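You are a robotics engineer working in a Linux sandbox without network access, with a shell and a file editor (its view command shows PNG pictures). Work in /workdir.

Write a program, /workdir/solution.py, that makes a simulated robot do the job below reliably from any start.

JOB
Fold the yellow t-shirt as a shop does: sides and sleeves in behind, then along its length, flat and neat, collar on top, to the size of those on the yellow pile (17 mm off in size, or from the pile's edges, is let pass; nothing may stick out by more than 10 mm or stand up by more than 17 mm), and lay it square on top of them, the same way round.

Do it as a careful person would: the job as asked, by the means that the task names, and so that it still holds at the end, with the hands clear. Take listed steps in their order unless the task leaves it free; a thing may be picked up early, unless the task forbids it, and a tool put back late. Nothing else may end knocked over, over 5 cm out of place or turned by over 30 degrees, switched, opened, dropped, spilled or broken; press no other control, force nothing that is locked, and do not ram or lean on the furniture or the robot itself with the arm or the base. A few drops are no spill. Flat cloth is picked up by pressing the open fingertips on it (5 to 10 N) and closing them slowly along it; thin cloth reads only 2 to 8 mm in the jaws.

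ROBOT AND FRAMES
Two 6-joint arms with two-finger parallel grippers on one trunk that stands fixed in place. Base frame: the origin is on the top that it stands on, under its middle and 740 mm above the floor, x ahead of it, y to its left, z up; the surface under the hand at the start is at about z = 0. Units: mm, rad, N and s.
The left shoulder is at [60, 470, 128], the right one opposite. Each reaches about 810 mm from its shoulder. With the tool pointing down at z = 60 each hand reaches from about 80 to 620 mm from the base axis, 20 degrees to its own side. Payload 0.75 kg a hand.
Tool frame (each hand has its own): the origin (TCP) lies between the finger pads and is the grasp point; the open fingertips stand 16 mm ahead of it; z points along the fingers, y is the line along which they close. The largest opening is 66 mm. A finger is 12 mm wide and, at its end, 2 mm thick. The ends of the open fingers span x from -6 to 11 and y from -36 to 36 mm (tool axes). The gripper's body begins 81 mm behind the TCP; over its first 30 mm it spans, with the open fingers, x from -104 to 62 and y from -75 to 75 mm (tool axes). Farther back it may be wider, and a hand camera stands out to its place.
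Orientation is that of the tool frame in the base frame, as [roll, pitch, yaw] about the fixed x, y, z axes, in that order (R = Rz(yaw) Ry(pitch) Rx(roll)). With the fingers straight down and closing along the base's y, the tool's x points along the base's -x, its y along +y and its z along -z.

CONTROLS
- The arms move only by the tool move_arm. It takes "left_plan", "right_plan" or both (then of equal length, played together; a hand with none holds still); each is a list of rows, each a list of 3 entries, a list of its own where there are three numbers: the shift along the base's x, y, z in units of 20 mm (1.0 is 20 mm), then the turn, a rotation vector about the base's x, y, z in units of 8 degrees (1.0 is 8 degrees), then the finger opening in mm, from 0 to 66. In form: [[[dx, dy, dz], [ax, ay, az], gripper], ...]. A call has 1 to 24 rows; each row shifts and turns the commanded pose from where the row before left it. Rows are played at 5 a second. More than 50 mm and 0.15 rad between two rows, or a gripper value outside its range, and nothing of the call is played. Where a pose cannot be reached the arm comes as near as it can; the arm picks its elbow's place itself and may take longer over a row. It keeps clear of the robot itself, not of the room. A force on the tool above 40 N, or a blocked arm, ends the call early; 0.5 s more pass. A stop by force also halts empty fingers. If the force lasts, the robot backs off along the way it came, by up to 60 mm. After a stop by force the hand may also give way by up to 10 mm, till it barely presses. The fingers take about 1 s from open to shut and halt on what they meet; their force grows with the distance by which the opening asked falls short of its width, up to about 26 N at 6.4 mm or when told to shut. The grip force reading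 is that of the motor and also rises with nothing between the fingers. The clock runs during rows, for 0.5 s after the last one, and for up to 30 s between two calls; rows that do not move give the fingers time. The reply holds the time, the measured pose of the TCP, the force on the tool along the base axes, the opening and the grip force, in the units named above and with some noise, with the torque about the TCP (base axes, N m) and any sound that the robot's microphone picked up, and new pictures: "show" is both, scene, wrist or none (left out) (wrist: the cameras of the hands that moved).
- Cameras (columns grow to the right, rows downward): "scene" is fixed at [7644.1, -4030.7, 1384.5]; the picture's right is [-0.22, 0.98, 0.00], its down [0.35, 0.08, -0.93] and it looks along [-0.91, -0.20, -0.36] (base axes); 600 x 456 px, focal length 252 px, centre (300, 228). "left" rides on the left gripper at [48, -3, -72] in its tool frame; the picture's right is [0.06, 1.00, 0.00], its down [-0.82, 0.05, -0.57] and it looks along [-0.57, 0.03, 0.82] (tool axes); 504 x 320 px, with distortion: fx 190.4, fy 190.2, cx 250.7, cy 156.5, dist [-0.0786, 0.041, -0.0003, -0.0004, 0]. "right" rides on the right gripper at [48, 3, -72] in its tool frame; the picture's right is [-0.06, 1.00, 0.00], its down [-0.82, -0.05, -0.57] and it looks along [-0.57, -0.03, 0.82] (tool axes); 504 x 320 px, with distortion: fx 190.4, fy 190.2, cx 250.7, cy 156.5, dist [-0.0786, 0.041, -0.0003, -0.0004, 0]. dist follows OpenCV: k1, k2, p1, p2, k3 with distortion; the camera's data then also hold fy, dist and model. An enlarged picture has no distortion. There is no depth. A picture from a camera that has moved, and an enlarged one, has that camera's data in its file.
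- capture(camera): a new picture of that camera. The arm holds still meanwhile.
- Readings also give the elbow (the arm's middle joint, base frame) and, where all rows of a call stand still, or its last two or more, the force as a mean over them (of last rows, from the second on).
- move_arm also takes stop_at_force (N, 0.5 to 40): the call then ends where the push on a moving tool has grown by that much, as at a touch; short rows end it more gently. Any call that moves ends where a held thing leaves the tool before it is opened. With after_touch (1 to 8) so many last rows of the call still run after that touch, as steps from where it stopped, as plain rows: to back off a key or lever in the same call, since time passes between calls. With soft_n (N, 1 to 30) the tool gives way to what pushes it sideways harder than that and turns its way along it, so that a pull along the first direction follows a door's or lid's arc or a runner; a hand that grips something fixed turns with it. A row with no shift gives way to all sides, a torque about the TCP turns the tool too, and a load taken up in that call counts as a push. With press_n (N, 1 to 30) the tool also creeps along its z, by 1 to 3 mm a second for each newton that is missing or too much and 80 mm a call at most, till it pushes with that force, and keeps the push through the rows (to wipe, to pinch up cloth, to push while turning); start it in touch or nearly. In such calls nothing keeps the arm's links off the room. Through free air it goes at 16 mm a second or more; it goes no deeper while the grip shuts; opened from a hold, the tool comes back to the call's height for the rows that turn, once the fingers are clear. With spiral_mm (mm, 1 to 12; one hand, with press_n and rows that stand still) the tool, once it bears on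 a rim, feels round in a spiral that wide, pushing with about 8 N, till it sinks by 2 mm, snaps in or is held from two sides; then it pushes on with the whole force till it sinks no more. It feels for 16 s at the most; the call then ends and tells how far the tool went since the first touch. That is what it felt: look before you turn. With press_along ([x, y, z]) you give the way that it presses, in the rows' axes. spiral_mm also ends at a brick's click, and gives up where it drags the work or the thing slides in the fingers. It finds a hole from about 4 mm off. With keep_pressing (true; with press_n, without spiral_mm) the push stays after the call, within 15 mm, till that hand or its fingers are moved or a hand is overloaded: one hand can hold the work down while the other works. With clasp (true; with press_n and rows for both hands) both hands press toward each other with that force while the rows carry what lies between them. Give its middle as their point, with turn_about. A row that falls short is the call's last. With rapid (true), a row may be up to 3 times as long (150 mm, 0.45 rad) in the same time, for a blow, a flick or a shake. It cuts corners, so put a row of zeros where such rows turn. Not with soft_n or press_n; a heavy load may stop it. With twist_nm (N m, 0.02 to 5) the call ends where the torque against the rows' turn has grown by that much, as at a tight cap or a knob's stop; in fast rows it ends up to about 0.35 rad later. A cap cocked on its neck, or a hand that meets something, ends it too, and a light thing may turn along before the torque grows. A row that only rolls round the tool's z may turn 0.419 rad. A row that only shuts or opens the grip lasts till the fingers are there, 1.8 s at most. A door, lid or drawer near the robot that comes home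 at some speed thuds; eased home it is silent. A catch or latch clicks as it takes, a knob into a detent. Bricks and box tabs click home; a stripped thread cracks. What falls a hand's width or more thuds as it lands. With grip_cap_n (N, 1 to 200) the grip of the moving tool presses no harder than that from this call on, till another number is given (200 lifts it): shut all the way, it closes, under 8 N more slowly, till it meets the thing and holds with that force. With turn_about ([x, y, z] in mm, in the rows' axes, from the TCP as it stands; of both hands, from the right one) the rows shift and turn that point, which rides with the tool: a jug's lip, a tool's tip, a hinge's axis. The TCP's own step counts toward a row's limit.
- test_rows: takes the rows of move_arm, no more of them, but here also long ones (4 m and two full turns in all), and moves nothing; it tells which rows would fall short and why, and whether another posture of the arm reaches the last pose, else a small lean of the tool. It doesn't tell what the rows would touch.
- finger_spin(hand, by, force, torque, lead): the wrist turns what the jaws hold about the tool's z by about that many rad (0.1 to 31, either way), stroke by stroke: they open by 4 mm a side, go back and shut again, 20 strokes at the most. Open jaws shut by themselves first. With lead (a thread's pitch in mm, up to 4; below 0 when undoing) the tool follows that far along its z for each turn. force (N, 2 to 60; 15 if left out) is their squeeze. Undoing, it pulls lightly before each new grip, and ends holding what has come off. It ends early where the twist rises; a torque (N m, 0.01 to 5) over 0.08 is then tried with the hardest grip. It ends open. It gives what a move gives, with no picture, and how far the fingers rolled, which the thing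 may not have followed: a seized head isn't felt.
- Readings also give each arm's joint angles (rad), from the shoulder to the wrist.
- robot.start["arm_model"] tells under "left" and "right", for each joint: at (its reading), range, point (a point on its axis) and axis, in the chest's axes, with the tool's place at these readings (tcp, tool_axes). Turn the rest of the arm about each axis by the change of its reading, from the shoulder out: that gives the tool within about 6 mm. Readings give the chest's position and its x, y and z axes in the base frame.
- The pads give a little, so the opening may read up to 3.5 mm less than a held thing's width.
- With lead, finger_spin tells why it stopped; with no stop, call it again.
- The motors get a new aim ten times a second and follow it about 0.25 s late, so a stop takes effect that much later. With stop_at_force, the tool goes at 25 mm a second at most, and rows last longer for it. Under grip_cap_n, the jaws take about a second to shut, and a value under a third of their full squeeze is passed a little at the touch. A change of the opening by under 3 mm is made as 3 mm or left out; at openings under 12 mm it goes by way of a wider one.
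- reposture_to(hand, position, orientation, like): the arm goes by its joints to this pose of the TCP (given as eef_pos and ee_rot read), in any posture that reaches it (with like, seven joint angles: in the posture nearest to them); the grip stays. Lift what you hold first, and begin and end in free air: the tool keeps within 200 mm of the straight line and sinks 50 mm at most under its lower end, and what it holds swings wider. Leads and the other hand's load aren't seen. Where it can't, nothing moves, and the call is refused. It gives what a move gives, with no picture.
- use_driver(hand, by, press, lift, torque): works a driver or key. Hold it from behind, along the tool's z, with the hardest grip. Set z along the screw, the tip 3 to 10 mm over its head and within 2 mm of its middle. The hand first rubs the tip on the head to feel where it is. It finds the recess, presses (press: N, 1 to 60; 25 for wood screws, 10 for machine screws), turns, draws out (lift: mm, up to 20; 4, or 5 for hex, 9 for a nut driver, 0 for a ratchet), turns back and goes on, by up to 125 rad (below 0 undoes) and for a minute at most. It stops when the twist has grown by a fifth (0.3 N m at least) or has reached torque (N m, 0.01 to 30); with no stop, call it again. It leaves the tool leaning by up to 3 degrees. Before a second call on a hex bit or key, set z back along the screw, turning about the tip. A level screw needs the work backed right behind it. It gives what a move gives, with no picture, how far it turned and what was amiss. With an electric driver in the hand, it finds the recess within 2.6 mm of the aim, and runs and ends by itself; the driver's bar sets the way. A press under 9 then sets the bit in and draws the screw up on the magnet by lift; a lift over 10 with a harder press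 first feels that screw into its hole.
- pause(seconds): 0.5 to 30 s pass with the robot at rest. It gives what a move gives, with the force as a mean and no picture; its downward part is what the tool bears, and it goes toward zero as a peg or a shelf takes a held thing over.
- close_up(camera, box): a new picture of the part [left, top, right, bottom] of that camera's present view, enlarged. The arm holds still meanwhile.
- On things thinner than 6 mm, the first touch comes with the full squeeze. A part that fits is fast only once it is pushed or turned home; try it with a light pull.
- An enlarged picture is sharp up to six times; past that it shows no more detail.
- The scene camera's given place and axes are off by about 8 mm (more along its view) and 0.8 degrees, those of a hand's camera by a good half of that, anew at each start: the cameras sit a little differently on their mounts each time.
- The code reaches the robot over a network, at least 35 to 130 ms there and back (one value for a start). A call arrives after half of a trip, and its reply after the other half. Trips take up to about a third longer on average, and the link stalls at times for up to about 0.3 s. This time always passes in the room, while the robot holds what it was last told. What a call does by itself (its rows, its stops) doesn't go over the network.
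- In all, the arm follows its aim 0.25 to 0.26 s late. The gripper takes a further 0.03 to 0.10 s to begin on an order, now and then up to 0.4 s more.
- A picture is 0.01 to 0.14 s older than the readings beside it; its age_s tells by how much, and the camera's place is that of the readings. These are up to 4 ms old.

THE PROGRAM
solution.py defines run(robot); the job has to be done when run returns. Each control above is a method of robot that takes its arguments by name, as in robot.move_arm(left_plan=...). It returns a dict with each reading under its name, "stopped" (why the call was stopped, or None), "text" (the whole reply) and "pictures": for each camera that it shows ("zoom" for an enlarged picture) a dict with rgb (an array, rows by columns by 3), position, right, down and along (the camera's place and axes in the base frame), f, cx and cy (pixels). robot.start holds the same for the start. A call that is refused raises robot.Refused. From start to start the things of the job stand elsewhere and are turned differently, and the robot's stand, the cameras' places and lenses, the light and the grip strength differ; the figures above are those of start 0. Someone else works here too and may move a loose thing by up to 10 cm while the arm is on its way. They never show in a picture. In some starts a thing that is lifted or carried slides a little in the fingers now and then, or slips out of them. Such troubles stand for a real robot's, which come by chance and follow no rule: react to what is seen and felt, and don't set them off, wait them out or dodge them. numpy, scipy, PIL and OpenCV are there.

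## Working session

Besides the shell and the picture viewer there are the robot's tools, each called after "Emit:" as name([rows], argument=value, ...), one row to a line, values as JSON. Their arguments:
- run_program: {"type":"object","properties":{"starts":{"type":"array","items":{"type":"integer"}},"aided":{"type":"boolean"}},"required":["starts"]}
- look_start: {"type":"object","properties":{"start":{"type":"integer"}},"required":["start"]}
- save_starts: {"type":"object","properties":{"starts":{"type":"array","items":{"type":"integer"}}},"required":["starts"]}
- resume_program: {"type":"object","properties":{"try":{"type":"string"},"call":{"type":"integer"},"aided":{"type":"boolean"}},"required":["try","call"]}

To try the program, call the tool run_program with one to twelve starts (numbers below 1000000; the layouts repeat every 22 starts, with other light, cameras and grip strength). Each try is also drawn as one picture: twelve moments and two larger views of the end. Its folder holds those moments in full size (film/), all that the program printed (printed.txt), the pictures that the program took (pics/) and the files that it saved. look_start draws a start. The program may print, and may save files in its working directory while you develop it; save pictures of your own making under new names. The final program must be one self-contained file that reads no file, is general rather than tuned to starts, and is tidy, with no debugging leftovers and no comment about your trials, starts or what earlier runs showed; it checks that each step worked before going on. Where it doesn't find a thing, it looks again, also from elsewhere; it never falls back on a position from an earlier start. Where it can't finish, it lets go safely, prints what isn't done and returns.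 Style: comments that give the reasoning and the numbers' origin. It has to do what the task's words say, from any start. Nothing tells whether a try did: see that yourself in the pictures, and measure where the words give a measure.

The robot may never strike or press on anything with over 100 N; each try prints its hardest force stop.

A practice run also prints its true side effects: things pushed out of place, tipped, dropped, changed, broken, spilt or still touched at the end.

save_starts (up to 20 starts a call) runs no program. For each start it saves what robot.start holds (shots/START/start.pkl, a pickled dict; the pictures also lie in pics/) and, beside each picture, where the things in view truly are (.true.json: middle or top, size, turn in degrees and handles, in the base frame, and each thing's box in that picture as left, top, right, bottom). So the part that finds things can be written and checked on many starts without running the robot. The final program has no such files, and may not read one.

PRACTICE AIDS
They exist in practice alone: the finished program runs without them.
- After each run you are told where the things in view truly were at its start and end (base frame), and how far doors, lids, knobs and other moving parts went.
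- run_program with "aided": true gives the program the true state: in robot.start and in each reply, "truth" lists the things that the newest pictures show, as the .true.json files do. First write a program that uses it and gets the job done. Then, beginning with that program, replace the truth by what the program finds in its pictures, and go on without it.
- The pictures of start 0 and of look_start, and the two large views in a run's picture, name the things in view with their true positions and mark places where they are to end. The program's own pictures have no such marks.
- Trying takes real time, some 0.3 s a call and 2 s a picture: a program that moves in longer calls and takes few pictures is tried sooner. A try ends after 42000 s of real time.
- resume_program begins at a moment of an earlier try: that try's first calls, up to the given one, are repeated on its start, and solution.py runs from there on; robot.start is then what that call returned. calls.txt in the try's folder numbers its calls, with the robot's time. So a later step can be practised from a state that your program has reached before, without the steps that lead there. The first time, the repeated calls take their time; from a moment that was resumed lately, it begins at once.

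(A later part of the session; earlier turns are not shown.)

```bash
cd /workdir/dev; cat p1_core.py
```

```text
import contextlib
import itertools
import math
import re

import cv2
import numpy as np
from scipy import ndimage, optimize
from scipy.spatial.transform import Rotation

# ---------------------------------------------------------------------------
# Kinematics.  Lengths and joint ranges are those of robot.start["arm_model"]:
# an upper arm of 300 mm with a 60 mm crank, a forearm of 300 mm and 200 mm
# from the spherical wrist to the TCP.
# ---------------------------------------------------------------------------
HANDS = ("left", "right")
SHOULDER = {"left": np.array([60., 470., 128.]), "right": np.array([60., -470., 128.])}
UPPER, CRANK, FORE, HAND = 300., 60., 300., 200.
# The joint ranges less a margin.  The elbow is also kept from stretching out, the wrist from its straight,
# singular place, and the upper arm from leaning back so far that it sweeps lower than 280 mm where no camera looks.
Q_MIN = np.array([-2.98, -0.88, 0.50, -2.9, 0.22, -2.95])
Q_MAX = np.array([2.98, 1.16, 3.00, 2.9, 2.12, 2.95])
WRIST_REACH = 590.   # from the shoulder, with the elbow still bent by 25 degrees
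STIFFNESS = np.array([450e3] * 3 + [100e3] * 3)     # N mm for each rad
TIP = 16.        # the fingertips stand this far ahead of the TCP
OPEN = 66.
CAMERA = np.array([48., 0., -72.])    # where it rides on the hand, in the tool's axes
# In the tool's axes: the outline of the gripper's body where it begins, and the backs of the half-open fingers.
SHELL = np.array([(x, y, -81.) for x in (-104, -20, 62) for y in (-75, 0, 75)] + [(0, -40, -35), (0, 40, -35)])
# The robot's pole as balls (x, y, z, radius), as the hand cameras show it: a foot, and a tube that leans back by 20 degrees.
POLE = np.array([(0, 0, 20, 56), (0, 0, 70, 50)] + [(26 - 0.364 * z, 0, z, 23) for z in range(120, 860, 20)])
FOOT = 130.      # test_rows shows that the robot keeps each hand this far from the middle of its arm's foot
DRAWN_IN = np.array([-0.55, 1.45, 0., 2.0, 0.])    # all joints but the waist: hand near, high and pointing down
UP = np.array([0., 0., 1.])
rad = math.radians


class Trouble(Exception):
    """A step could not be done; the message tells which."""


def rot_y(a):
    c, s = math.cos(a), math.sin(a)
    return np.array([[c, 0, s], [0, 1, 0], [-s, 0, c]])


def rot_z(a):
    c, s = math.cos(a), math.sin(a)
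    return np.array([[c, -s, 0], [s, c, 0], [0, 0, 1]])


def rot(vector):
    return cv2.Rodrigues(np.asarray(vector, float))[0]


def rot_vector(matrix):
    return Rotation.from_matrix(matrix).as_rotvec()


def unit(v):
    v = np.asarray(v, float)
    return v / (np.linalg.norm(v) + 1e-12)


def wrap(a):
    return (a + math.pi) % (2 * math.pi) - math.pi


def heading(v):
    return math.atan2(v[1], v[0])


def towards(a):
    return np.array([math.cos(a), math.sin(a)])


def at(xy, z):
    return np.array([xy[0], xy[1], z], float)


def bearing(hand, p):
    """The direction from a hand's shoulder to a point."""
    return heading(np.asarray(p)[:2] - SHOULDER[hand][:2])


def tool(yaw, lean=(0., 0.)):
    """Fingers down and closing across `yaw`; then their tips are swung the way of `lean`, by its length."""
    return rot([lean[1], -lean[0], 0.]) @ rot_z(yaw) @ np.diag([-1., 1., -1.])


def make_spot(xy, z, yaw, lean=(0., 0.)):
    """A spot is a place for the fingertips together with the tool's yaw and lean."""
    return np.array([xy[0], xy[1], z, yaw, lean[0], lean[1]], float)


def shifted(spot, xy=(0., 0.), z=0.):
    return spot + [xy[0], xy[1], z, 0, 0, 0]


def forward(hand, q):
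    """TCP, tool axes, elbow and wrist at the six joint angles q."""
    r = rot_z(q[0]) @ rot_y(q[1])
    elbow = SHOULDER[hand] + r @ [CRANK, 0, UPPER]
    r = r @ rot_y(q[2])
    wrist = elbow + FORE * r[:, 2]
    r = r @ rot_z(q[3]) @ rot_y(q[4]) @ rot_z(q[5])
    return wrist + HAND * r[:, 2], r, elbow, wrist


def inverse(hand, p, r):
    """The elbow-up joint angles for a pose; out of reach, the elbow comes out straight."""
    w = np.asarray(p, float) - HAND * r[:, 2] - SHOULDER[hand]
    upper, crank = math.hypot(UPPER, CRANK), math.atan2(CRANK, UPPER)
    c = min(1., max(-1., (w @ w - upper ** 2 - FORE ** 2) / (2 * upper * FORE)))
    bend = math.acos(c)
    q0 = heading(w)
    q1 = math.atan2(math.hypot(w[0], w[1]), w[2]) - math.atan2(FORE * math.sin(bend), upper + FORE * c) - crank
    m = (rot_z(q0) @ rot_y(q1 + bend + crank)).T @ r
    return np.array([q0, q1, bend + crank, math.atan2(m[1, 2], m[0, 2]),
                     math.acos(min(1., max(-1., m[2, 2]))), math.atan2(m[2, 1], -m[2, 0])])


def overrun(q):
    """How far joint angles lie outside their ranges, in all."""
    return np.abs(q - np.clip(q, Q_MIN, Q_MAX)).sum()


def reachable(hand, p, r):
    return overrun(inverse(hand, p, r)) == 0


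def posture(hand, spot):
    """Joint angles for a spot.  Where the reach asks for it, the fingers lean from the shoulder, or towards it."""
    tip, lean, away = spot[:3], spot[4:], towards(bearing(hand, spot))
    for _ in range(25):
        r = tool(spot[3], lean)
        q = inverse(hand, tip - TIP * r[:, 2], r)
        stretch = np.linalg.norm(tip - (HAND + TIP) * r[:, 2] - SHOULDER[hand])
        lack = max((stretch - WRIST_REACH) / (HAND + TIP), q[4] - Q_MAX[4] + 0.01, min(0., q[1] - Q_MIN[1] - 0.01))
        if abs(lack) < 0.002 or abs(lean @ away) > rad(100):
            break
        lean = lean + 1.2 * lack * away
    return q


def angle_between(r0, r1):
    return math.acos(max(-1., min(1., (np.trace(r1 @ r0.T) - 1) / 2)))


def lag(q):
    """How far each joint trails its command, and how far it sags under it.

    Measured on slow moves: the friction band is some tenths of a degree, and at the shoulder
    both it and the sag grow with the arm's overhang.
    """
    upper, fore = math.sin(q[1] + math.atan2(CRANK, UPPER)), math.sin(q[1] + q[2])
    load = upper + 0.6 * fore + 0.13 * math.sin(q[1] + q[2] + q[4])
    return (np.radians([0.2, 0.45 + 0.5 * abs(load), 0.52, 0.2, 0.27, 0.2]),
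            np.radians([0, 1.1 * load - 0.64, 0.33, 0, 0, 0]))


def fingertips(hand, q):
    p, r = forward(hand, q)[:2]
    return p + TIP * r[:, 2]


def give(hand, q):
    """How the fingertips yield to a push, as a matrix in mm for each newton, from the joints' measured stiffness."""
    tip = fingertips(hand, q)
    levers = np.array([fingertips(hand, q + step) - tip for step in np.eye(6) / 1000]) * 1000
    return levers.T / STIFFNESS @ levers


def body(hand, q):
    """The arm as balls (x, y, z, radius): the forearm with its motor, and the gripper's wide body."""
    p, r, elbow, wrist = forward(hand, q)
    balls = [(*centre, size) for centre, size in zip(np.linspace(elbow, wrist, 5), (42, 42, 42, 51, 42))]
    return np.array(balls + [(*(p + r @ c), size) for c, size in (
        ((0, 0, -150), 55), ((0, 40, -100), 45), ((0, -40, -100), 45), ((-70, 0, -105), 42),
        ((45, 0, -85), 28), ((0, 0, -50), 38), ((0, 0, -5), 25))])


def pole_gap(hand, q, side=0):
    """Room between an arm and the pole, or its own foot; given a side (the sign of x), it may pass only there."""
    balls = body(hand, q)
    apart = balls[:, None, :3] - POLE[:, :3]
    apart[..., 0] *= apart[..., 0] * side >= 0
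    return min((np.linalg.norm(apart, axis=2) - balls[:, 3:] - POLE[:, 3]).min(),
               (np.linalg.norm(balls[:, :3] - at(SHOULDER[hand], 0), axis=1) - balls[:, 3]).min() - FOOT)


def arm_gap(joints):
    """Room between the two arms."""
    a, b = (body(hand, joints[hand]) for hand in HANDS)
    return (np.linalg.norm(a[:, None, :3] - b[:, :3], axis=2) - a[:, 3:] - b[:, 3]).min()


def other(hand):
    return HANDS[hand == "left"]


def nearer(point):
    return HANDS[int(point[1] < 0)]


# ---------------------------------------------------------------------------
# The two arms.  Poses given to and got from this class are true ones: the
# joint offsets found by calibrate() are taken into account both ways.
# ---------------------------------------------------------------------------
class Arms:
    def __init__(self, robot):
        self.robot = robot
        self.reading = robot.start
        self.offset = {h: np.zeros(6) for h in HANDS}     # true minus read joint angles
        self.mount = {h: np.zeros(6) for h in HANDS}      # the camera's turn and shift on its mount
        self.aim = {h: self.read_pose(h) for h in HANDS}  # the commanded pose, as it is read
        self.goal = {h: self.read_joints(h) for h in HANDS}   # where the joints are meant to be, as read
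        self.way = {h: np.zeros(6) for h in HANDS}        # the side of its friction band that each joint is on
        self.grip = {h: OPEN for h in HANDS}
        self.skyline = lambda points: np.zeros(len(points))   # heights to keep above, once the table is known
        self.side = 0                                     # the side of the pole on which the work lies
        self.floor = {h: 1. for h in HANDS}               # the height at which each hand has felt the table
        self.spot = {}                                    # the last spot that each hand was sent to
        self.gain = {h: np.ones(3, np.float32) for h in HANDS}    # takes out each camera's colour cast

    def read_pose(self, hand):
        return (np.array(self.reading[hand + "_eef_pos"], float),
                Rotation.from_euler("xyz", self.reading[hand + "_ee_rot"]).as_matrix())

    def read_joints(self, hand):
        """Joint angles from the tool's pose, which is read finer than they are."""
        q = inverse(hand, *self.read_pose(hand))
        if q[2] < Q_MIN[2] - 0.1:     # near the stretch the pose tells little about the elbow
            q = np.delete(self.reading[hand + "_joint angles"], 2)
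            q = q * ([-1, 1, 1, -1, 1, -1] if hand == "left" else 1)
        return q

    def joints(self, hand):
        return self.goal[hand] + self.offset[hand]

    def tip(self, hand):
        """Where the fingertips are measured to be."""
        return fingertips(hand, self.read_joints(hand) + self.offset[hand]) - self.floor[hand] * UP

    def width(self, hand):
        return self.reading[hand + "_width"]

    def call(self, control, **arguments):
        reply = getattr(self.robot, control)(**arguments)
        if "left_eef_pos" in reply:
            self.reading = reply
        TRACE(self, control, arguments, reply)  # DEV
        return reply

    def rows(self, hand, path, openings):
        """The rows for true joint angles, each led by the friction that the joints will meet."""
        here, rows = self.read_joints(hand), []
        for q, opening in zip(path, openings):
            q = self.goal[hand] = q - self.offset[hand]
            moving = np.abs(q - here) > rad(0.12)
            self.way[hand] = np.where(moving, np.sign(q - here), self.way[hand])
            here = np.where(moving, q, here)
            band, sag = lag(q)
            (p0, r0), (p, r) = self.aim[hand], forward(hand, q + self.way[hand] * band - sag)[:2]
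            if opening > 0 and opening != self.grip[hand] and np.linalg.norm(p - p0) < 1.2:
                # A row that only moves the fingers would wait for them, for seconds if they are hindered.
                p = p0 + [0, 0, 1.2 if p0[2] < p[2] else -1.2]
            rows.append([((p - p0) / 20).round(5).tolist(), (rot_vector(r @ r0.T) / rad(8)).round(5).tolist(),
                         float(opening)])
            self.aim[hand], self.grip[hand] = (p, r), float(opening)
        return rows

    def play(self, paths, grips=None, learn=0., again=3, **options):
        """Runs lists of true joint angles, one a row.  Returns False if the arms were stopped short.

        What is left of the error afterwards is put down, by the share `learn`, to the command being
        elsewhere than thought; so `learn` must be 0 where the hand is meant to press on something.
        """
        count = max(len(p) for p in paths.values())
        grips = {h: np.broadcast_to((grips or {}).get(h, self.grip[h]), count) for h in paths}
        rows, parts = {}, np.ones(count)
        for hand, path in paths.items():
            q = np.array([self.joints(hand), *path])
            rows[hand] = self.rows(hand, path, grips[hand])
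            # A row is cut up if it is too long, or if it raises a stretched arm so fast that this reads as a push.
            parts = np.max([parts, -np.diff(q[:, 1]) / np.where(q[:-1, 2] < 1, 0.12, 0.5),
                            [max(np.linalg.norm(r[0]) / 7.2, np.linalg.norm(r[1]) / 3.1) for r in rows[hand]]], axis=0)
        rows = {h: [[[x / n for x in shift], [x / n for x in turn], opening]
                    for (shift, turn, opening), n in zip(plan, map(math.ceil, parts)) for _ in range(n)]
                for h, plan in rows.items()}
        for first in range(0, int(np.ceil(parts).sum()), 24):
            plans = {h: plan[first:first + 24] for h, plan in rows.items()}
            rapid = any(np.linalg.norm(row[0]) > 2.48 or np.linalg.norm(row[1]) > 1.06   # a plain row's limits
                        for plan in plans.values() for row in plan)
            reply = self.call("move_arm", **{h + "_plan": plans[h] for h in plans}, **options,
                              **({"rapid": True} if rapid else {}))
            why = reply["stopped"] or "".join(reply[key] for key in reply if "out of reach" in key)
            if why:
                for hand in paths:
                    self.aim[hand], self.goal[hand] = self.read_pose(hand), self.read_joints(hand)
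                # High in the air it is the joints' friction that has read as a push; one layer may slip from the
                # jaws while the others stay; and a row that falls short can be left out.  None is a reason to give up.
                harmless = ("force" in why and all(self.intrusion(h, self.joints(h), 100) == 0 for h in paths)
                            or "left the tool" in why and holding(self, paths) or not reply["stopped"])
                row = re.search(r"row (\d+)", why)
                if not (harmless and again and row):
                    return False
                done = np.searchsorted(np.cumsum(np.ceil(parts)), first + int(row[1]) + (not reply["stopped"]))
                return done == count or self.play({h: p[done:] for h, p in paths.items()},
                                                  {h: g[done:] for h, g in grips.items()}, learn, again - 1, **options)
        for hand in paths:
            (p, r), (p1, r1) = forward(hand, self.goal[hand])[:2], self.read_pose(hand)
            self.aim[hand] = (self.aim[hand][0] + learn * np.clip(p1 - p, -15, 15),
                              rot(learn * rot_vector(r1 @ r.T)) @ self.aim[hand][1])
        return True

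    def clear(self, goals, starts=None):
        """Whether a swing to these joint angles keeps off the pole, the other arm and what lies on the table."""
        starts = starts or {h: self.joints(h) for h in HANDS}
        ends = {**starts, **goals}
        # The way may be as tight as its ends are, but no tighter.
< truncated lines 322-369 >
... turned, goals]], ([detour(here), goals] for _ in range(150)))
        for route in routes:
            stands = list(itertools.accumulate(route, lambda a, b: {**a, **b}, initial=here))
            if all(self.clear(leg, stand) for leg, stand in zip(route, stands)):
                for leg in route[:-1]:
                    self.swing(leg)
                return self.swing(goals, **options)
        NOTE("NO CLEAR ROUTE", here, goals)  # DEV
        raise Trouble("the arms have no clear way")

    def view(self, hand, box=None):
        if box is None:
            return View(self, hand, self.call("capture", camera=hand)["pictures"][hand])
        return View(self, hand, self.call("close_up", camera=hand, box=[int(b) for b in box])["pictures"]["zoom"])


class Move:
    """Straight ways for the fingertips of one or both hands, strung together and then played at once."""

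    def __init__(self, arms, hands):
        self.arms = arms
        self.paths, self.grips = {h: [] for h in hands}, {h: [] for h in hands}

    def to(self, spots=None, step=36., grip=None, rows=1):
        """Adds rows of at most `step` mm, over which the opening changes evenly to `grip`."""
        starts, ends = {h: self.arms.spot[h] for h in self.paths}, {}
        for hand, start in starts.items():
            end = ends[hand] = np.array((spots or {}).get(hand, start))
            end[3] = start[3] + wrap(end[3] - start[3])
            turn = angle_between(*(forward(hand, posture(hand, s))[1] for s in (start, end)))
            rows = max(rows, math.ceil(np.linalg.norm(end[:3] - start[:3]) / step), math.ceil(turn / step * 300))
        for hand, start in starts.items():
            opening = (self.grips[hand] or [self.arms.grip[hand]])[-1]
            self.paths[hand] += [posture(hand, shifted(s, z=self.arms.floor[hand]))
                                 for s in np.linspace(start, ends[hand], rows + 1)[1:]]
            wanted = grip[hand] if isinstance(grip, dict) else opening if grip is None else grip
            self.grips[hand] += list(np.linspace(opening, wanted, rows + 1)[1:])
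            self.arms.spot[hand] = ends[hand]
        return self

    def play(self, **options):
        arms = self.arms
        CHECK(arms, self.paths)  # DEV
        if arms.play(self.paths, self.grips, **options):
            return True
        for hand in self.paths:
            # Stopped on the way: go on from where the hand is.
            r = forward(hand, arms.joints(hand))[1]
            lean = unit(r[:2, 2]) * math.acos(max(-1., min(1., -r[2, 2])))
            tip = arms.tip(hand)
            arms.spot[hand] = make_spot(tip, tip[2], heading((tool(0, lean).T @ r)[:2, 0] * [1, -1]), lean)
        return False


class View:
    """A hand camera's picture, with the joint angles that it was taken at."""

    def __init__(self, arms, hand, picture):
        self.hand, self.rgb = hand, np.asarray(picture["rgb"])
        self.offset, self.mount = arms.offset[hand], arms.mount[hand]    # shared: calibrate() fills them in
        self.joints = arms.read_joints(hand)
        self.fellow = arms.joints(other(hand))
        self.gain, self.unhidden, self.layers = arms.gain[hand], None, None
        self.k = np.array([[picture["f"], 0, picture["cx"] - .5],
                           [0, picture.get("fy", picture["f"]), picture["cy"] - .5], [0, 0, 1]])
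        self.dist = np.array(picture.get("dist", np.zeros(5)), float)
        p, r = arms.read_pose(hand)
        axes = Rotation.from_matrix(np.array([picture[a] for a in ("right", "down", "along")]).T).as_matrix()
        self.seat = r.T @ (np.array(picture["position"]) - p), r.T @ axes

    def camera(self, errors=None):
        """The camera's true place and axes."""
        offset, mount = (self.offset, self.mount) if errors is None else (errors[:6], errors[6:])
        p, r = forward(self.hand, self.joints + offset)[:2]
        return p + r @ (self.seat[0] + 1000 * mount[3:]), r @ rot(mount[:3]) @ self.seat[1]

    def rays(self, pixels):
        """Unit rays in the camera's axes."""
        n = cv2.undistortPointsIter(np.asarray(pixels, float).reshape(-1, 1, 2), self.k, self.dist,
                                    None, None, (3, 20, 1e-6))[:, 0]
        n = np.c_[n, np.ones(len(n))]
        return n / np.linalg.norm(n, axis=1, keepdims=True)

    def project(self, points):
        """Pixels of points in the base frame; those behind the camera land outside the picture."""
        c, r = self.camera()
        v = (np.asarray(points, np.float32) - c.astype(np.float32)) @ r.astype(np.float32)
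        n = v[..., :2] / np.maximum(v[..., 2:], 1e-3)
        r2 = np.minimum((n * n).sum(-1, keepdims=True), 9)
        n = n * (1 + self.dist[0] * r2 + self.dist[1] * r2 * r2)
        return np.clip(n * np.diag(self.k)[:2] + self.k[:2, 2], -99, 999).astype(np.float32)

    def free(self):
        """The pixels that the hand's own open fingers don't hide."""
        columns, rows = np.meshgrid(np.arange(0, self.rgb.shape[1], 4) + 1.5, np.arange(0, self.rgb.shape[0], 4) + 1.5)
        d = self.rays(np.c_[columns.ravel(), rows.ravel()]) @ (rot(self.mount[:3]) @ self.seat[1]).T
        eye = self.seat[0] + 1000 * self.mount[3:]
        # Each finger is a wedge: where a ray crosses the planes |y| = const of the finger,
        # it must pass ahead of the tip or beside the finger's flank, which widens backwards.
        hidden = np.zeros(len(d), bool)
        for y in (28, 33, 38, 46, 56, 68):
            t = (np.sign(d[:, 1]) * y - eye[1]) / np.where(np.abs(d[:, 1]) < 1e-6, 1e-6, d[:, 1])
            x, z = eye[0] + t * d[:, 0], eye[2] + t * d[:, 2]
            back = TIP - z
            hidden |= (back > max(-8, 2.2 * (y - 42))) & (x < 14 + 0.16 * back)
        hidden = cv2.resize(hidden.reshape(rows.shape).astype(np.uint8), None, fx=4, fy=4, interpolation=cv2.INTER_NEAREST)
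        return hidden[:self.rgb.shape[0], :self.rgb.shape[1]] == 0

    def blot(self, mask, points):
        """Clears the part of a mask that a convex body covers."""
        c, r = self.camera()
        v = (points - c) @ r
        ahead = v[:, 2] > 0.35 * np.linalg.norm(v, axis=1)
        if ahead.sum() > 2:
            v = v[ahead, :2] / v[ahead, 2:]
            r2 = (v * v).sum(1, keepdims=True)
            pixels = v * (1 + self.dist[0] * r2 + self.dist[1] * r2 * r2) * np.diag(self.k)[:2] + self.k[:2, 2]
            cv2.fillConvexPoly(mask, cv2.convexHull(pixels.round().astype(np.int32)), 0)

    def usable(self, bodies=()):
        """A weight for each pixel: 0 where the robot or one of the convex bodies is in the way, 1 well clear."""
        if self.unhidden is None:
            self.unhidden = self.free().astype(np.uint8)
            ball = np.array([unit(d) for d in itertools.product((-1, 0, 1), repeat=3)])
            for *centre, radius in [*body(other(self.hand), self.fellow), *POLE]:
                self.blot(self.unhidden, centre + ball * (radius + 12))
        mask = self.unhidden.copy()
        for points in bodies:
            self.blot(mask, points)
        mask = cv2.copyMakeBorder(mask, 1, 1, 1, 1, cv2.BORDER_CONSTANT)
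        return np.minimum(cv2.distanceTransform(mask, cv2.DIST_L2, 3)[1:-1, 1:-1] / 12, 1)


# ---------------------------------------------------------------------------
# Calibration.  The readings come from the motors, and each joint truly stands
# up to a few degrees from its reading.  These offsets and the cameras' seats
# are found by a bundle adjustment over pictures of the room.
# ---------------------------------------------------------------------------
def find_tracks(views):
    """Lists of (view, unit ray) for room features that several views show."""
    sift = cv2.SIFT_create(nfeatures=1500, contrastThreshold=0.01)
    rays, codes = [], []
    for view in views:
        grey = cv2.resize(cv2.cvtColor(view.rgb, cv2.COLOR_RGB2GRAY), None, fx=2, fy=2, interpolation=cv2.INTER_CUBIC)
        points, code = sift.detectAndCompute(grey, cv2.resize(view.free().astype(np.uint8), None, fx=2, fy=2))
        if len(points) < 2:
            points, code = [cv2.KeyPoint(0, 0, 1)] * 2, np.ones((2, 128), np.float32)
        # Back to the small picture's pixels; SIFT's own doubling adds a quarter of a large one.
        rays.append(view.rays(np.array([p.pt for p in points]) / 2 - 0.375))
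        codes.append(np.sqrt(code / (code.sum(1, keepdims=True) + 1e-6)))
    cameras = [view.camera() for view in views]
    parent = {}

    def root(key):
        while parent.setdefault(key, key) != key:
            key = parent[key]
        return key

    for i, (ci, ri) in enumerate(cameras):
        for j, (cj, rj) in enumerate(cameras[:i]):
            # The uncalibrated poses are good to some 8 degrees, which already rules out most pairings.
            gap = np.abs((rays[i] @ ri.T) @ np.cross(unit(ci - cj), rays[j] @ rj.T).T)
            cost = np.where(gap < 0.15, 2 - 2 * codes[i] @ codes[j].T, 2)
            best = cost.argmin(1)
            two = np.partition(cost, 1, axis=1)
            a = np.flatnonzero((two[:, 0] < 0.6 * two[:, 1]) & (two[:, 0] < 0.3))
            if len(a) < 12:
                continue
            b = best[a]
            _, good = cv2.findEssentialMat(rays[i][a, :2] / rays[i][a, 2:], rays[j][b, :2] / rays[j][b, 2:],
                                           np.eye(3), cv2.RANSAC, 0.99, 0.004)
            if good is not None and good.sum() >= 10:
                for x, y in zip(a[good[:, 0] > 0], b[good[:, 0] > 0]):
                    parent[root((i, x))] = root((j, y))
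    groups = {}
    for key in list(parent):
        groups.setdefault(root(key), []).append(key)
    return [[(i, rays[i][x]) for i, x in group] for group in groups.values()
            if len({i for i, _ in group}) == len(group) >= 3]


def calibrate(arms, views):
    """Sets the arms' offsets.  Returns how many sightings agree with them, for each hand."""
    tracks = find_tracks(views)
    if len(tracks) < 30:
        return dict.fromkeys(HANDS, 0)
    seen_by = np.array([i for t in tracks for i, _ in t])
    seen = np.array([ray for t in tracks for _, ray in t])
    point = np.repeat(np.arange(len(tracks)), [len(t) for t in tracks])
    side = np.array([HANDS.index(v.hand) for v in views])[seen_by]
    # A point is a direction from its first view and an inverse distance, so far walls do no harm.
    first = [views[t[0][0]].camera() for t in tracks]
    anchor = np.array([c for c, _ in first])
    ahead = np.array([r @ t[0][1] for (_, r), t in zip(first, tracks)])
    across = np.cross(ahead, [.3, .2, .9])
    across /= np.linalg.norm(across, axis=1, keepdims=True)
    third = np.cross(ahead, across)

    def place(errors):
        cameras = [v.camera(errors[HANDS.index(v.hand)]) for v in views]
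        return np.array([c for c, _ in cameras])[seen_by], np.array([r for _, r in cameras])[seen_by]

    def misses(cameras, points):
        d = (ahead + points[:, :1] * across + points[:, 1:2] * third)[point]
        d = np.einsum("nji,nj->ni", cameras[1], d + points[point, 2:] * (anchor[point] - cameras[0]) / 1000)
        return (d / np.linalg.norm(d, axis=1, keepdims=True) - seen) * views[0].k[0, 0]

    # Expected sizes (rad, m): joints near the hand are off the most; the mount by 0.5 degrees and 4 mm.
    spread = np.r_[np.radians([1.2, .4, .4, 2.5, 2.5, 2.5]), [rad(.4)] * 3, [.004] * 3]
    prior = np.tile((0.5 / spread) ** 2, 2)
    errors, points = np.zeros((2, 12)), np.tile([0, 0, .7], (len(tracks), 1))
    for sweep in range(26):
        cameras = place(errors)
        miss = misses(cameras, points)
        size = np.linalg.norm(miss, axis=1)
        weight = 1 / (1 + (size / max(.4, 20 * .75 ** sweep)) ** 2)
        by_arm = np.zeros((len(miss), 3, 24))
        for k, e in enumerate(np.eye(12) * 1e-6):
            by_arm[np.arange(len(miss)), :, 12 * side + k] = (misses(place(errors + e), points) - miss) / 1e-6
        by_point = np.stack([(misses(cameras, points + e) - miss) / 1e-6 for e in np.eye(3) * 1e-6], 2)
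        weighed = (by_point * weight[:, None, None]).transpose(0, 2, 1)
        starts = np.flatnonzero(np.diff(point, prepend=-1))
        own = np.linalg.inv(np.add.reduceat(weighed @ by_point, starts) + .3 * np.eye(3))
        mixed = np.add.reduceat(weighed @ by_arm, starts)
        pull = np.add.reduceat(weighed @ miss[:, :, None], starts)
        flat = by_arm.reshape(-1, 24)
        flat_weighed = flat * np.repeat(weight, 3)[:, None]
        normal = flat_weighed.T @ flat - mixed.reshape(-1, 24).T @ (own @ mixed).reshape(-1, 24) + np.diag(prior)
        slope = flat_weighed.T @ miss.ravel() - mixed.reshape(-1, 24).T @ (own @ pull).ravel() + prior * errors.ravel()
        change = -np.linalg.solve(normal, slope) * (sweep > 1)
        errors += change.reshape(2, 12)
        points -= (own @ (pull + mixed @ change[:, None]))[:, :, 0]
        points[:, 2] = np.clip(points[:, 2], .02, 15)
    for k, hand in enumerate(HANDS):
        arms.offset[hand][:], arms.mount[hand][:] = errors[k, :6], errors[k, 6:]
    NOTE("cal", np.degrees(errors[:, :9]).round(2), (errors[:, 9:] * 1000).round(1), "sd", np.degrees(.3 * np.sqrt(np.diag(np.linalg.inv(normal)))).reshape(2, 12)[:, :6].round(2), "n", len(size), np.median(size))  # DEV
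    return {hand: int(((size < 1) & (side == k)).sum()) for k, hand in enumerate(HANDS)}


# The survey, for the left hand (the right one's is its mirror image): TCP, heading and lean of the
# fingers, and the turn about them, in degrees.  In the first five the hand is near the middle, so both
# cameras get to see the same things from the same place, which ties the two waists together.
SURVEY = [((330, 60, 330), 0, 50, 0), ((340, 10, 300), -25, 35, 20), ((360, 40, 260), 25, 35, -15),
          ((320, 60, 250), 0, 15, 0), ((400, 60, 360), 0, 70, 0), ((370, 200, 340), -10, 55, 35),
          ((360, 340, 330), -20, 62, -30), ((300, 380, 400), -50, 45, 0), ((230, 330, 260), -70, 48, -35),
          ((250, 320, 230), -45, 25, 45), ((340, 330, 230), -5, 45, 0), ((350, 190, 300), -30, 45, -25)]


def survey(arms):
    """Takes both hands through the survey, half a round apart, and calibrates the arms.  Returns the pictures."""
    views = []
    for mirror in (1, -1):      # a second round, if one is needed, has the hands turned the other way
        for k in range(len(SURVEY)):
            goals = {}
            for hand, sign, shift in (("left", 1, 6), ("right", -1, 11)):
                p, yaw, lean, spin = SURVEY[(k + shift) % len(SURVEY)]
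                r = tool(sign * rad(yaw), rad(lean) * towards(sign * rad(yaw))) @ rot_z(mirror * sign * rad(spin))
                goals[hand] = inverse(hand, np.multiply(p, [1, sign, 1]), r)
            arms.swing(goals, rest=2)
            views += [arms.view(hand) for hand in HANDS]
        if min(calibrate(arms, views).values()) > 100:
            return views
    raise Trouble("the cameras show too little to calibrate the arms by")
```

```bash
cd /workdir/dev; cat p8_stack.py
```

```text
# ---------------------------------------------------------------------------
# Laying the folded shirt on the pile.
# ---------------------------------------------------------------------------
LEEWAY, JUT = 17., 10.    # what the job lets pass: in size and from the pile's edges, and for a bit that sticks out


def check_packet(packet, frame, spare):
    """The u of the packet's two ends, if it keeps the job's limits with some millimetres to spare."""
    collar, fold = np.percentile(frame.local(packet.points)[:, 0], [0.1, 99.5])
    room = reaches(packet, frame, np.arange(collar + 35, fold - 15, 10))
    size = np.array([fold - collar, np.percentile(room, 75, axis=1).sum()]) + (10, 6)     # it grows so much by being laid
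    NOTE("packet", frame.origin, round(frame.angle, 2), round(fold - collar), size.round(), (room.max(1) - np.median(room, axis=1)).round(), room.sum(0)[::4].round())  # DEV
    jut = (room.max(1) - np.percentile(room, 75, axis=1)).max()
    if max(np.abs(size - PACKET).max() - LEEWAY, jut - JUT) > -spare:
        raise Trouble(f"the shirt has folded up untidily or to the wrong size, {size[0]:.0f} by {size[1]:.0f} mm")
    return collar, fold


def take_fold(table, packet, frame, spare):
    """Checks the packet and has both hands pinch its fold.  Returns that hold and the u of the packet's two ends."""
    for attempt in range(4):
        collar, last = check_packet(packet, frame, spare)
        table.find_pile()     # the last chance to see whether it has been moved
        KEEP("bare", _KEEP["piles"][-1]); KEEP("bare_T", TRUTH(table.arms, "folded yellow t-shirt")); NOTE("true pile", _KEEP["bare_T"]); STAGE("stack")  # DEV
        fold = End(table.arms, packet, frame, 32)
        if fold.take(13, 5.6 - 0.3 * attempt, 5):      # seven of the eight layers
            return fold, collar, last
        packet, frame = find_packet(table, frame)
    raise Trouble("the folded shirt could not be picked up")


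def lay(fold, collar, last, target, top):
    """Lays the held packet chest up at a height, with its middle at a target that points to its collar.

    It is lifted by its fold till it hangs, let down beyond the collar's place and drawn back.
    """
    arms, frame = fold.arms, fold.frame
    middle, grip = (collar + last) / 2, sum(fold.held.values())[0] / 2
    NOTE("grips", fold.held, collar, last)  # DEV
    # Where the packet would lie chest up: swung over about the line through the two grips (1), or as it is (-1).
    over = np.sign(frame.axes[0] @ target.axes[0])
    here = Frame(frame.world((grip + over * (grip - middle), 0)), heading(over * frame.axes[0]))
    between = Frame((here.origin + target.origin) / 2, here.angle + wrap(target.angle - here.angle) / 2)

    def spots(place, ahead, z, pitch):
        points = {h: place.world((middle - grip + ahead, over * v)) for h, (_, v) in fold.held.items()}
        # The thick cloth leaves the fingers straight and only then bends, as if they were 19 mm longer.
        depth = place.axes.T @ np.diag([-19, HELD]) @ place.axes
        return fold.spots(points, z, rad(pitch) * place.axes[0], wrap(place.angle - here.angle), depth)

    def go(steps, size, **options):
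        if not holding(arms, HANDS):
            trail(arms, frame)
            raise Trouble("the folded shirt has slipped from the fingers")
        move = Move(arms, HANDS)
        for step in steps:
            move.to(spots(*step)[0], size)
        move.play(**options)
        NOTE("hang", [arms.width(h) for h in HANDS], [np.r_[target.local(arms.tip(h)), arms.tip(h)[2]].round().tolist() for h in HANDS])  # DEV

    hang = grip - collar + 8
    high, low = hang + top + 20, hang + 25
    far = next((a for a in hang + np.arange(22, -30, -8) if spots(target, a, low, 10)[1] < 6), hang - 30)
    # A packet that has been brought round still has to pass in front of the pole.
    way = [(between, 0.6 * hang, high, 0)] if over > 0 else [(between, -0.3 * hang, high, 0), (target, 0.2 * hang, high, 5)]
    go([(here, -0.25 * over * hang, 0.68 * hang, -12 * over), (here, -0.3 * over * hang, high, 0), *way,
        (target, far - 15, high, 10), (target, far, low, 10)], 36, learn=0.7)
    # The collar has to trail on something from the start, so that it stays behind.
    trailing = min(hang + 3, top + 0.75 * hang)
    go([(target, 0.65 * hang, trailing, 15), (target, 0.48 * hang, (trailing + top + 80) / 2, 20),
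        (target, 0.3 * hang, top + 80, 25), (target, 29, top + 45, 20)], 26, learn=1)
    go([(target, 3, top + 24, 15), (target, 3, top + 16, 15)], 16)
    let_go(arms, HANDS, fold.bite + 10, dict.fromkeys(HANDS, -20 * target.axes[0]))
    stand_back(arms, *HANDS)


def bring_round(table, packet, frame, spare):
    """Gets the packet to the pole's other side.  Returns it and its frame.

    Two arms that hold it cannot pass the pole, so they only turn it over, and one hand draws it there by its fold.
    """
    arms, hand = table.arms, other(nearer(table.pile.origin))
    # The track leads between the pole and that hand's arm, with 50 mm to spare on each side of the packet.
    signs = np.array([arms.side, np.sign(SHOULDER[hand][1])])
    start, *track = signs * [(310, 45), (90, 190), (0, 205), (-160, 180)]
    frame, hold = Frame(start, heading(signs * (-1, 0.4))), take_fold(table, packet, frame, spare)
    lay(*hold, Frame(start, frame.angle + math.pi), 0)
    frame = Frame(frame.world((-PACKET[0] / 2, 0)), frame.angle)
    for _ in range(6):
        FAKE(table, frame, "packet")  # DEV
        packet, frame = find_packet(table, frame)
        edge = frame.world((ends(packet, frame, 0)[1], 0))
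        left = [point for point in track if arms.side * (edge - point)[0] > 15]
        if not left:
            arms.side = -arms.side
            return packet, frame
        STAGE("draw")  # DEV
        grip = Grip(arms, hand, edge, -frame.axes[0], 32, 5, rad(8), rad(20))
        stand_back(arms, other(hand))
        if take(arms, {hand: grip}, 13, 49) and arms.width(hand) > 4.8:
            move, roll = Move(arms, [hand]).to({hand: shifted(grip.spot, z=32)}), grip.spot[3] - frame.angle
            for point in np.vstack([np.linspace(a, b, 4)[1:] for a, b in zip([grip.spot[:2]] + left, left)]):
                # The packet swings in behind the hand like a cart that has its axle 135 mm from it.
                angle = heading(point - frame.world((55, 0)))
                frame = Frame(point - 190 * towards(angle), angle)
                move.to({hand: aloft(arms, hand, point, 32, roll + angle)[0]}, 20)
            move.to({hand: shifted(arms.spot[hand], z=-18)}).play()
        let_go(arms, [hand], 42, {hand: 20 * frame.axes[0]})
    raise Trouble("the folded shirt could not be drawn round the pole")


def stack(table, packet, frame, spare):
    """Lays the packet, which lies chest down, on the pile with its chest up."""
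    arms, pile, strains = table.arms, table.pile, []
    yaws = {h: pile.angle - sign * math.pi / 2 for h, sign in sides_of(pile).items()}
    for arms.side in (-table.side, table.side):      # how well the arms reach both ends of the pile from there
        strains.append(max(both_aloft(arms, {h: pile.world((u, 66 * sign)) for h, sign in sides_of(pile).items()}, z, yaws)[1]
                           for u, z in ((-75, pile.top + 16), (100, 220))))
    NOTE("sides", strains)  # DEV
    if strains[0] < HOPELESS < strains[1]:
        packet, frame = bring_round(table, packet, frame, spare)
        spare -= 10      # it has already grown
    hold = take_fold(table, packet, frame, spare)
    lay(*hold, table.pile, table.pile.top)


class Lie:
    """How the packet lies on the pile, in the pile's frame."""

    def __init__(self, table):
        pile, views = table.pile, table.overlook()
        patches = cloth_patches(Plan(pile.origin, 190, 1.5), views, pile.top + 10)
        LAID(table, views)  # DEV
        if not patches or patches[0].inside(pile.spots(-35, (2, 2))).min() < 0 or len(patches[0].printed()) < PRINT / 2:
            raise Trouble("the shirt does not lie on the pile with its chest up")
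        shape = patches[0]
        self.ink = pile.local(shape.printed()).mean(0)
        # A collar that hangs over the pile's end looks short, but the print's middle is always 120 mm from its tips.
        self.ends = np.array([np.mean([ends(shape, pile, v)[0] for v in range(-54, 55, 18)]),
                              max(np.mean([ends(shape, pile, v, 35)[1] for v in (-45, 45)]), self.ink[0] + 115)])
        self.stations = np.linspace(self.ends[0] + 30, self.ends[1] - 50, 7)
        seen = reaches(shape, pile, self.stations)
        seen += 0.3 * np.maximum(seen - PACKET[1] / 2 - 3, 0)      # so does a side that hangs over
        # From here the pile's own outline seems to reach out 85 mm; the packet's side may lie farther in than that.
        self.sides = np.where(seen < 88, np.minimum(seen, PACKET[1] - 4 - seen[::-1]), seen)
        self.skew = np.poly1d(np.polyfit(self.stations, (self.sides[0] - self.sides[1]) / 2, 1))
        # A sleeve or a corner that sticks out shows as a step in a side, within 15 mm along it.
        close = reaches(shape, pile, np.arange(self.ends[0] + 25, self.ink[0] + 92, 3))
        self.size = np.array([np.ptp(self.ends) + 4, close.sum(0).max()])     # the ends are means, a little short
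        self.jut = np.abs(close[:, 5:] - close[:, :-5]).max()
        NOTE("lies", self.ends.round(), *seen[:, ::2].round().astype(int), self.ink.round(), self.skew([-85, 75]).round(), self.size.round(), round(self.jut))  # DEV

    def worst(self):
        """By how much the worst measure passes its limit (below 0 if all are kept), and that measure in words."""
        off = max(np.abs(np.abs(self.ends) + 2 - PACKET[0] / 2).max(), np.abs(self.sides.max(1) - PACKET[1] / 2).max())
        size = np.abs(self.size - PACKET).max()
        return max((off - LEEWAY, f"lies {off:.0f} mm from an edge of the pile"), (size - LEEWAY, f"is {size:.0f} mm off in size"),
                   (self.jut - JUT, f"has a bit that sticks out by {self.jut:.0f} mm"))

    def remedy(self):
        """The edge to pinch, the way in from it and the way to draw it, to undo the greatest error; None if it is small.

        A side that is drawn near one end turns the packet about its other end.
        """
        along = self.ends.mean() + 2
        end, u = max((-85, -62), (75, 52), key=lambda pair: abs(self.skew(pair[0])))
        if along > max(9, abs(self.skew(end))):
            return np.array([max(self.ends[0], self.ends[1] - PACKET[0]), self.skew(-100)]), np.array([1, 0]), np.array([-along, 0])
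        if abs(self.skew(end)) < 12 and along > -12:     # drawing at a side also widens the packet a little
            return None
        sign = -np.sign(self.skew(end))
        edge = np.array([u, sign * np.interp(u, self.stations, self.sides[int(sign < 0)])])
        lengthwise = np.sign(u) * max(np.sign(u) * (60 * sign * self.skew[1] - along), -9)     # more would buckle it
        return edge, np.array([0, -sign]), np.array([lengthwise, -self.skew(u)])


def tug(table, edge, inward, way):
    """Pinches the packet's edge on the pile, lifts it a little and draws it along.  All is given in the pile's frame.

    The pile holds the cloth too fast for it to be pushed, and a pinch of only the upper layers would just shear it.
    """
    arms, pile = table.arms, table.pile
    # The second try is nearer to the side's middle, in case the tail ends short.
    first, second = pile.world([edge, (edge + (edge @ inward) * inward) / 2])
    inward, way = inward @ pile.axes, way @ pile.axes
    for edge, bite, least in ((first, 30, 4.8), (second, 37, 3.4)):
        grips = {h: Grip(arms, h, edge, inward, bite, 6, rad(8), rad(30), level=pile.top) for h in HANDS}
        hand = min(HANDS, key=lambda h: grips[h].cost + 2 * (h != nearer(edge)))
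        grip = grips[hand]
        STAGE("shift"); NOTE("lies tug", hand, pile.local(edge).round(), (way @ pile.axes.T).round(), round(grip.cost, 1))  # DEV
        if grip.cost > HOPELESS:
            return False
        stand_back(arms, other(hand))
        stand_off(arms, {hand: grip.start()})
        pinch(arms, {hand: grip.start()}, grip.opening, {hand: grip.stage}, 49, 7)
        spot, full = shifted(grip.spot, arms.tip(hand)[:2] - grip.spot[:2], 12), arms.width(hand) > least
        move = Move(arms, [hand]).to({hand: spot}, 14)
        if full:
            move.to({hand: shifted(spot, z=12)}).to({hand: shifted(spot, way, 12)}, 8).to().to({hand: shifted(spot, way)}, 10)
        move.play()
        let_go(arms, [hand], bite + 10, {hand: -20 * inward})
        if full:
            return True
    return False


def pat(table, pinched):
    """Presses the air out of the packet on the pile, from the sleeves, which bulge most, to the fold.

    The edges that have been pinched, which leaves a ridge, come last.
    """
    arms, pile, hand = table.arms, table.pile, nearer(table.pile.origin)
    STAGE("pat")  # DEV
    first = landing(arms, hand, pile.origin, pile.top + 10, pile.angle + math.pi / 2, rad(20))[0]
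    places = [(u, v * (-1) ** k) for k, u in enumerate((52, 10, -36, -82)) for v in (42, -42)]
    places += [np.clip(edge, (-95, -58), (95, 58)) for edge in pinched]
    spots = [aloft(arms, hand, pile.world(place), first[2], first[3])[0] for place in places]
    stand_back(arms, other(hand))
    stand_off(arms, {hand: spots[0]})
    move = Move(arms, [hand])
    for spot in spots:
        above = {hand: shifted(spot, z=45)}
        move.to(above, grip=50).to().to({hand: spot}, 16).to({hand: pressing(hand, spot, 2, 50)}).to().to(above, 25)
    move.to({hand: shifted(spots[-1], z=120)}).play()


def square_up(table, spare):
    """Draws the packet square with the pile where that is needed, pats it flat and checks the outcome."""
    pinched = []
    while len(pinched) < 3 and (remedy := Lie(table).remedy()):
        pinched.append(remedy[0] + remedy[2])
        if not tug(table, *remedy):
            break
    pat(table, pinched)
    excess, measure = Lie(table).worst()
    if excess > -max(spare, 0):
        raise Trouble(f"the folded shirt {measure}")


# ---------------------------------------------------------------------------
# The whole job.
# ---------------------------------------------------------------------------
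def fold_and_stack(table):
    """Goes through all the steps, and begins again from the start where one has failed."""
    # The measuring is good to about 2 mm, which the first rounds keep in hand; the last one stacks what it has got.
    spares = (2, 1, 0, -10)
    for attempt, spare in enumerate(spares):
        try:
            table.arms.side = table.side
            shirt, yoke = spread(table, unfold(table) if attempt else table.find_shirt(table.heap, 10))
            shirt, yoke = UPSET(table, shirt, yoke)  # DEV
            strip, frame = fold_sides(table, shirt, yoke)
            packet, frame = fold_length(table, strip, frame)
            FAIL("packet")  # DEV
            stack(table, packet, frame, spare)
            square_up(table, spare)
            FAIL("pile")  # DEV
            return
        except (Trouble, table.arms.robot.Refused) as trouble:
            NOTE("TROUBLE", trouble)  # DEV
            if attempt == len(spares) - 1:
                raise
            print(f"Beginning again: {trouble}.")
            set_down(table.arms)


def run(robot):
    arms = Arms(robot)
    try:
        table = Table(arms, survey(arms))
        PICK(table.pile)  # DEV
        fold_and_stack(table)
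        print("The shirt is folded and lies on the pile.")
    except (Trouble, robot.Refused) as trouble:
        print(f"The shirt is not folded and on the pile: {trouble}.")
    except Exception: import traceback; NOTE("CRASH", traceback.format_exc()); print("crash")  # DEV
    finally:
        DUMP()  # DEV
        with contextlib.suppress(Trouble, robot.Refused):
            set_down(arms)
            stand_back(arms, *HANDS)
```

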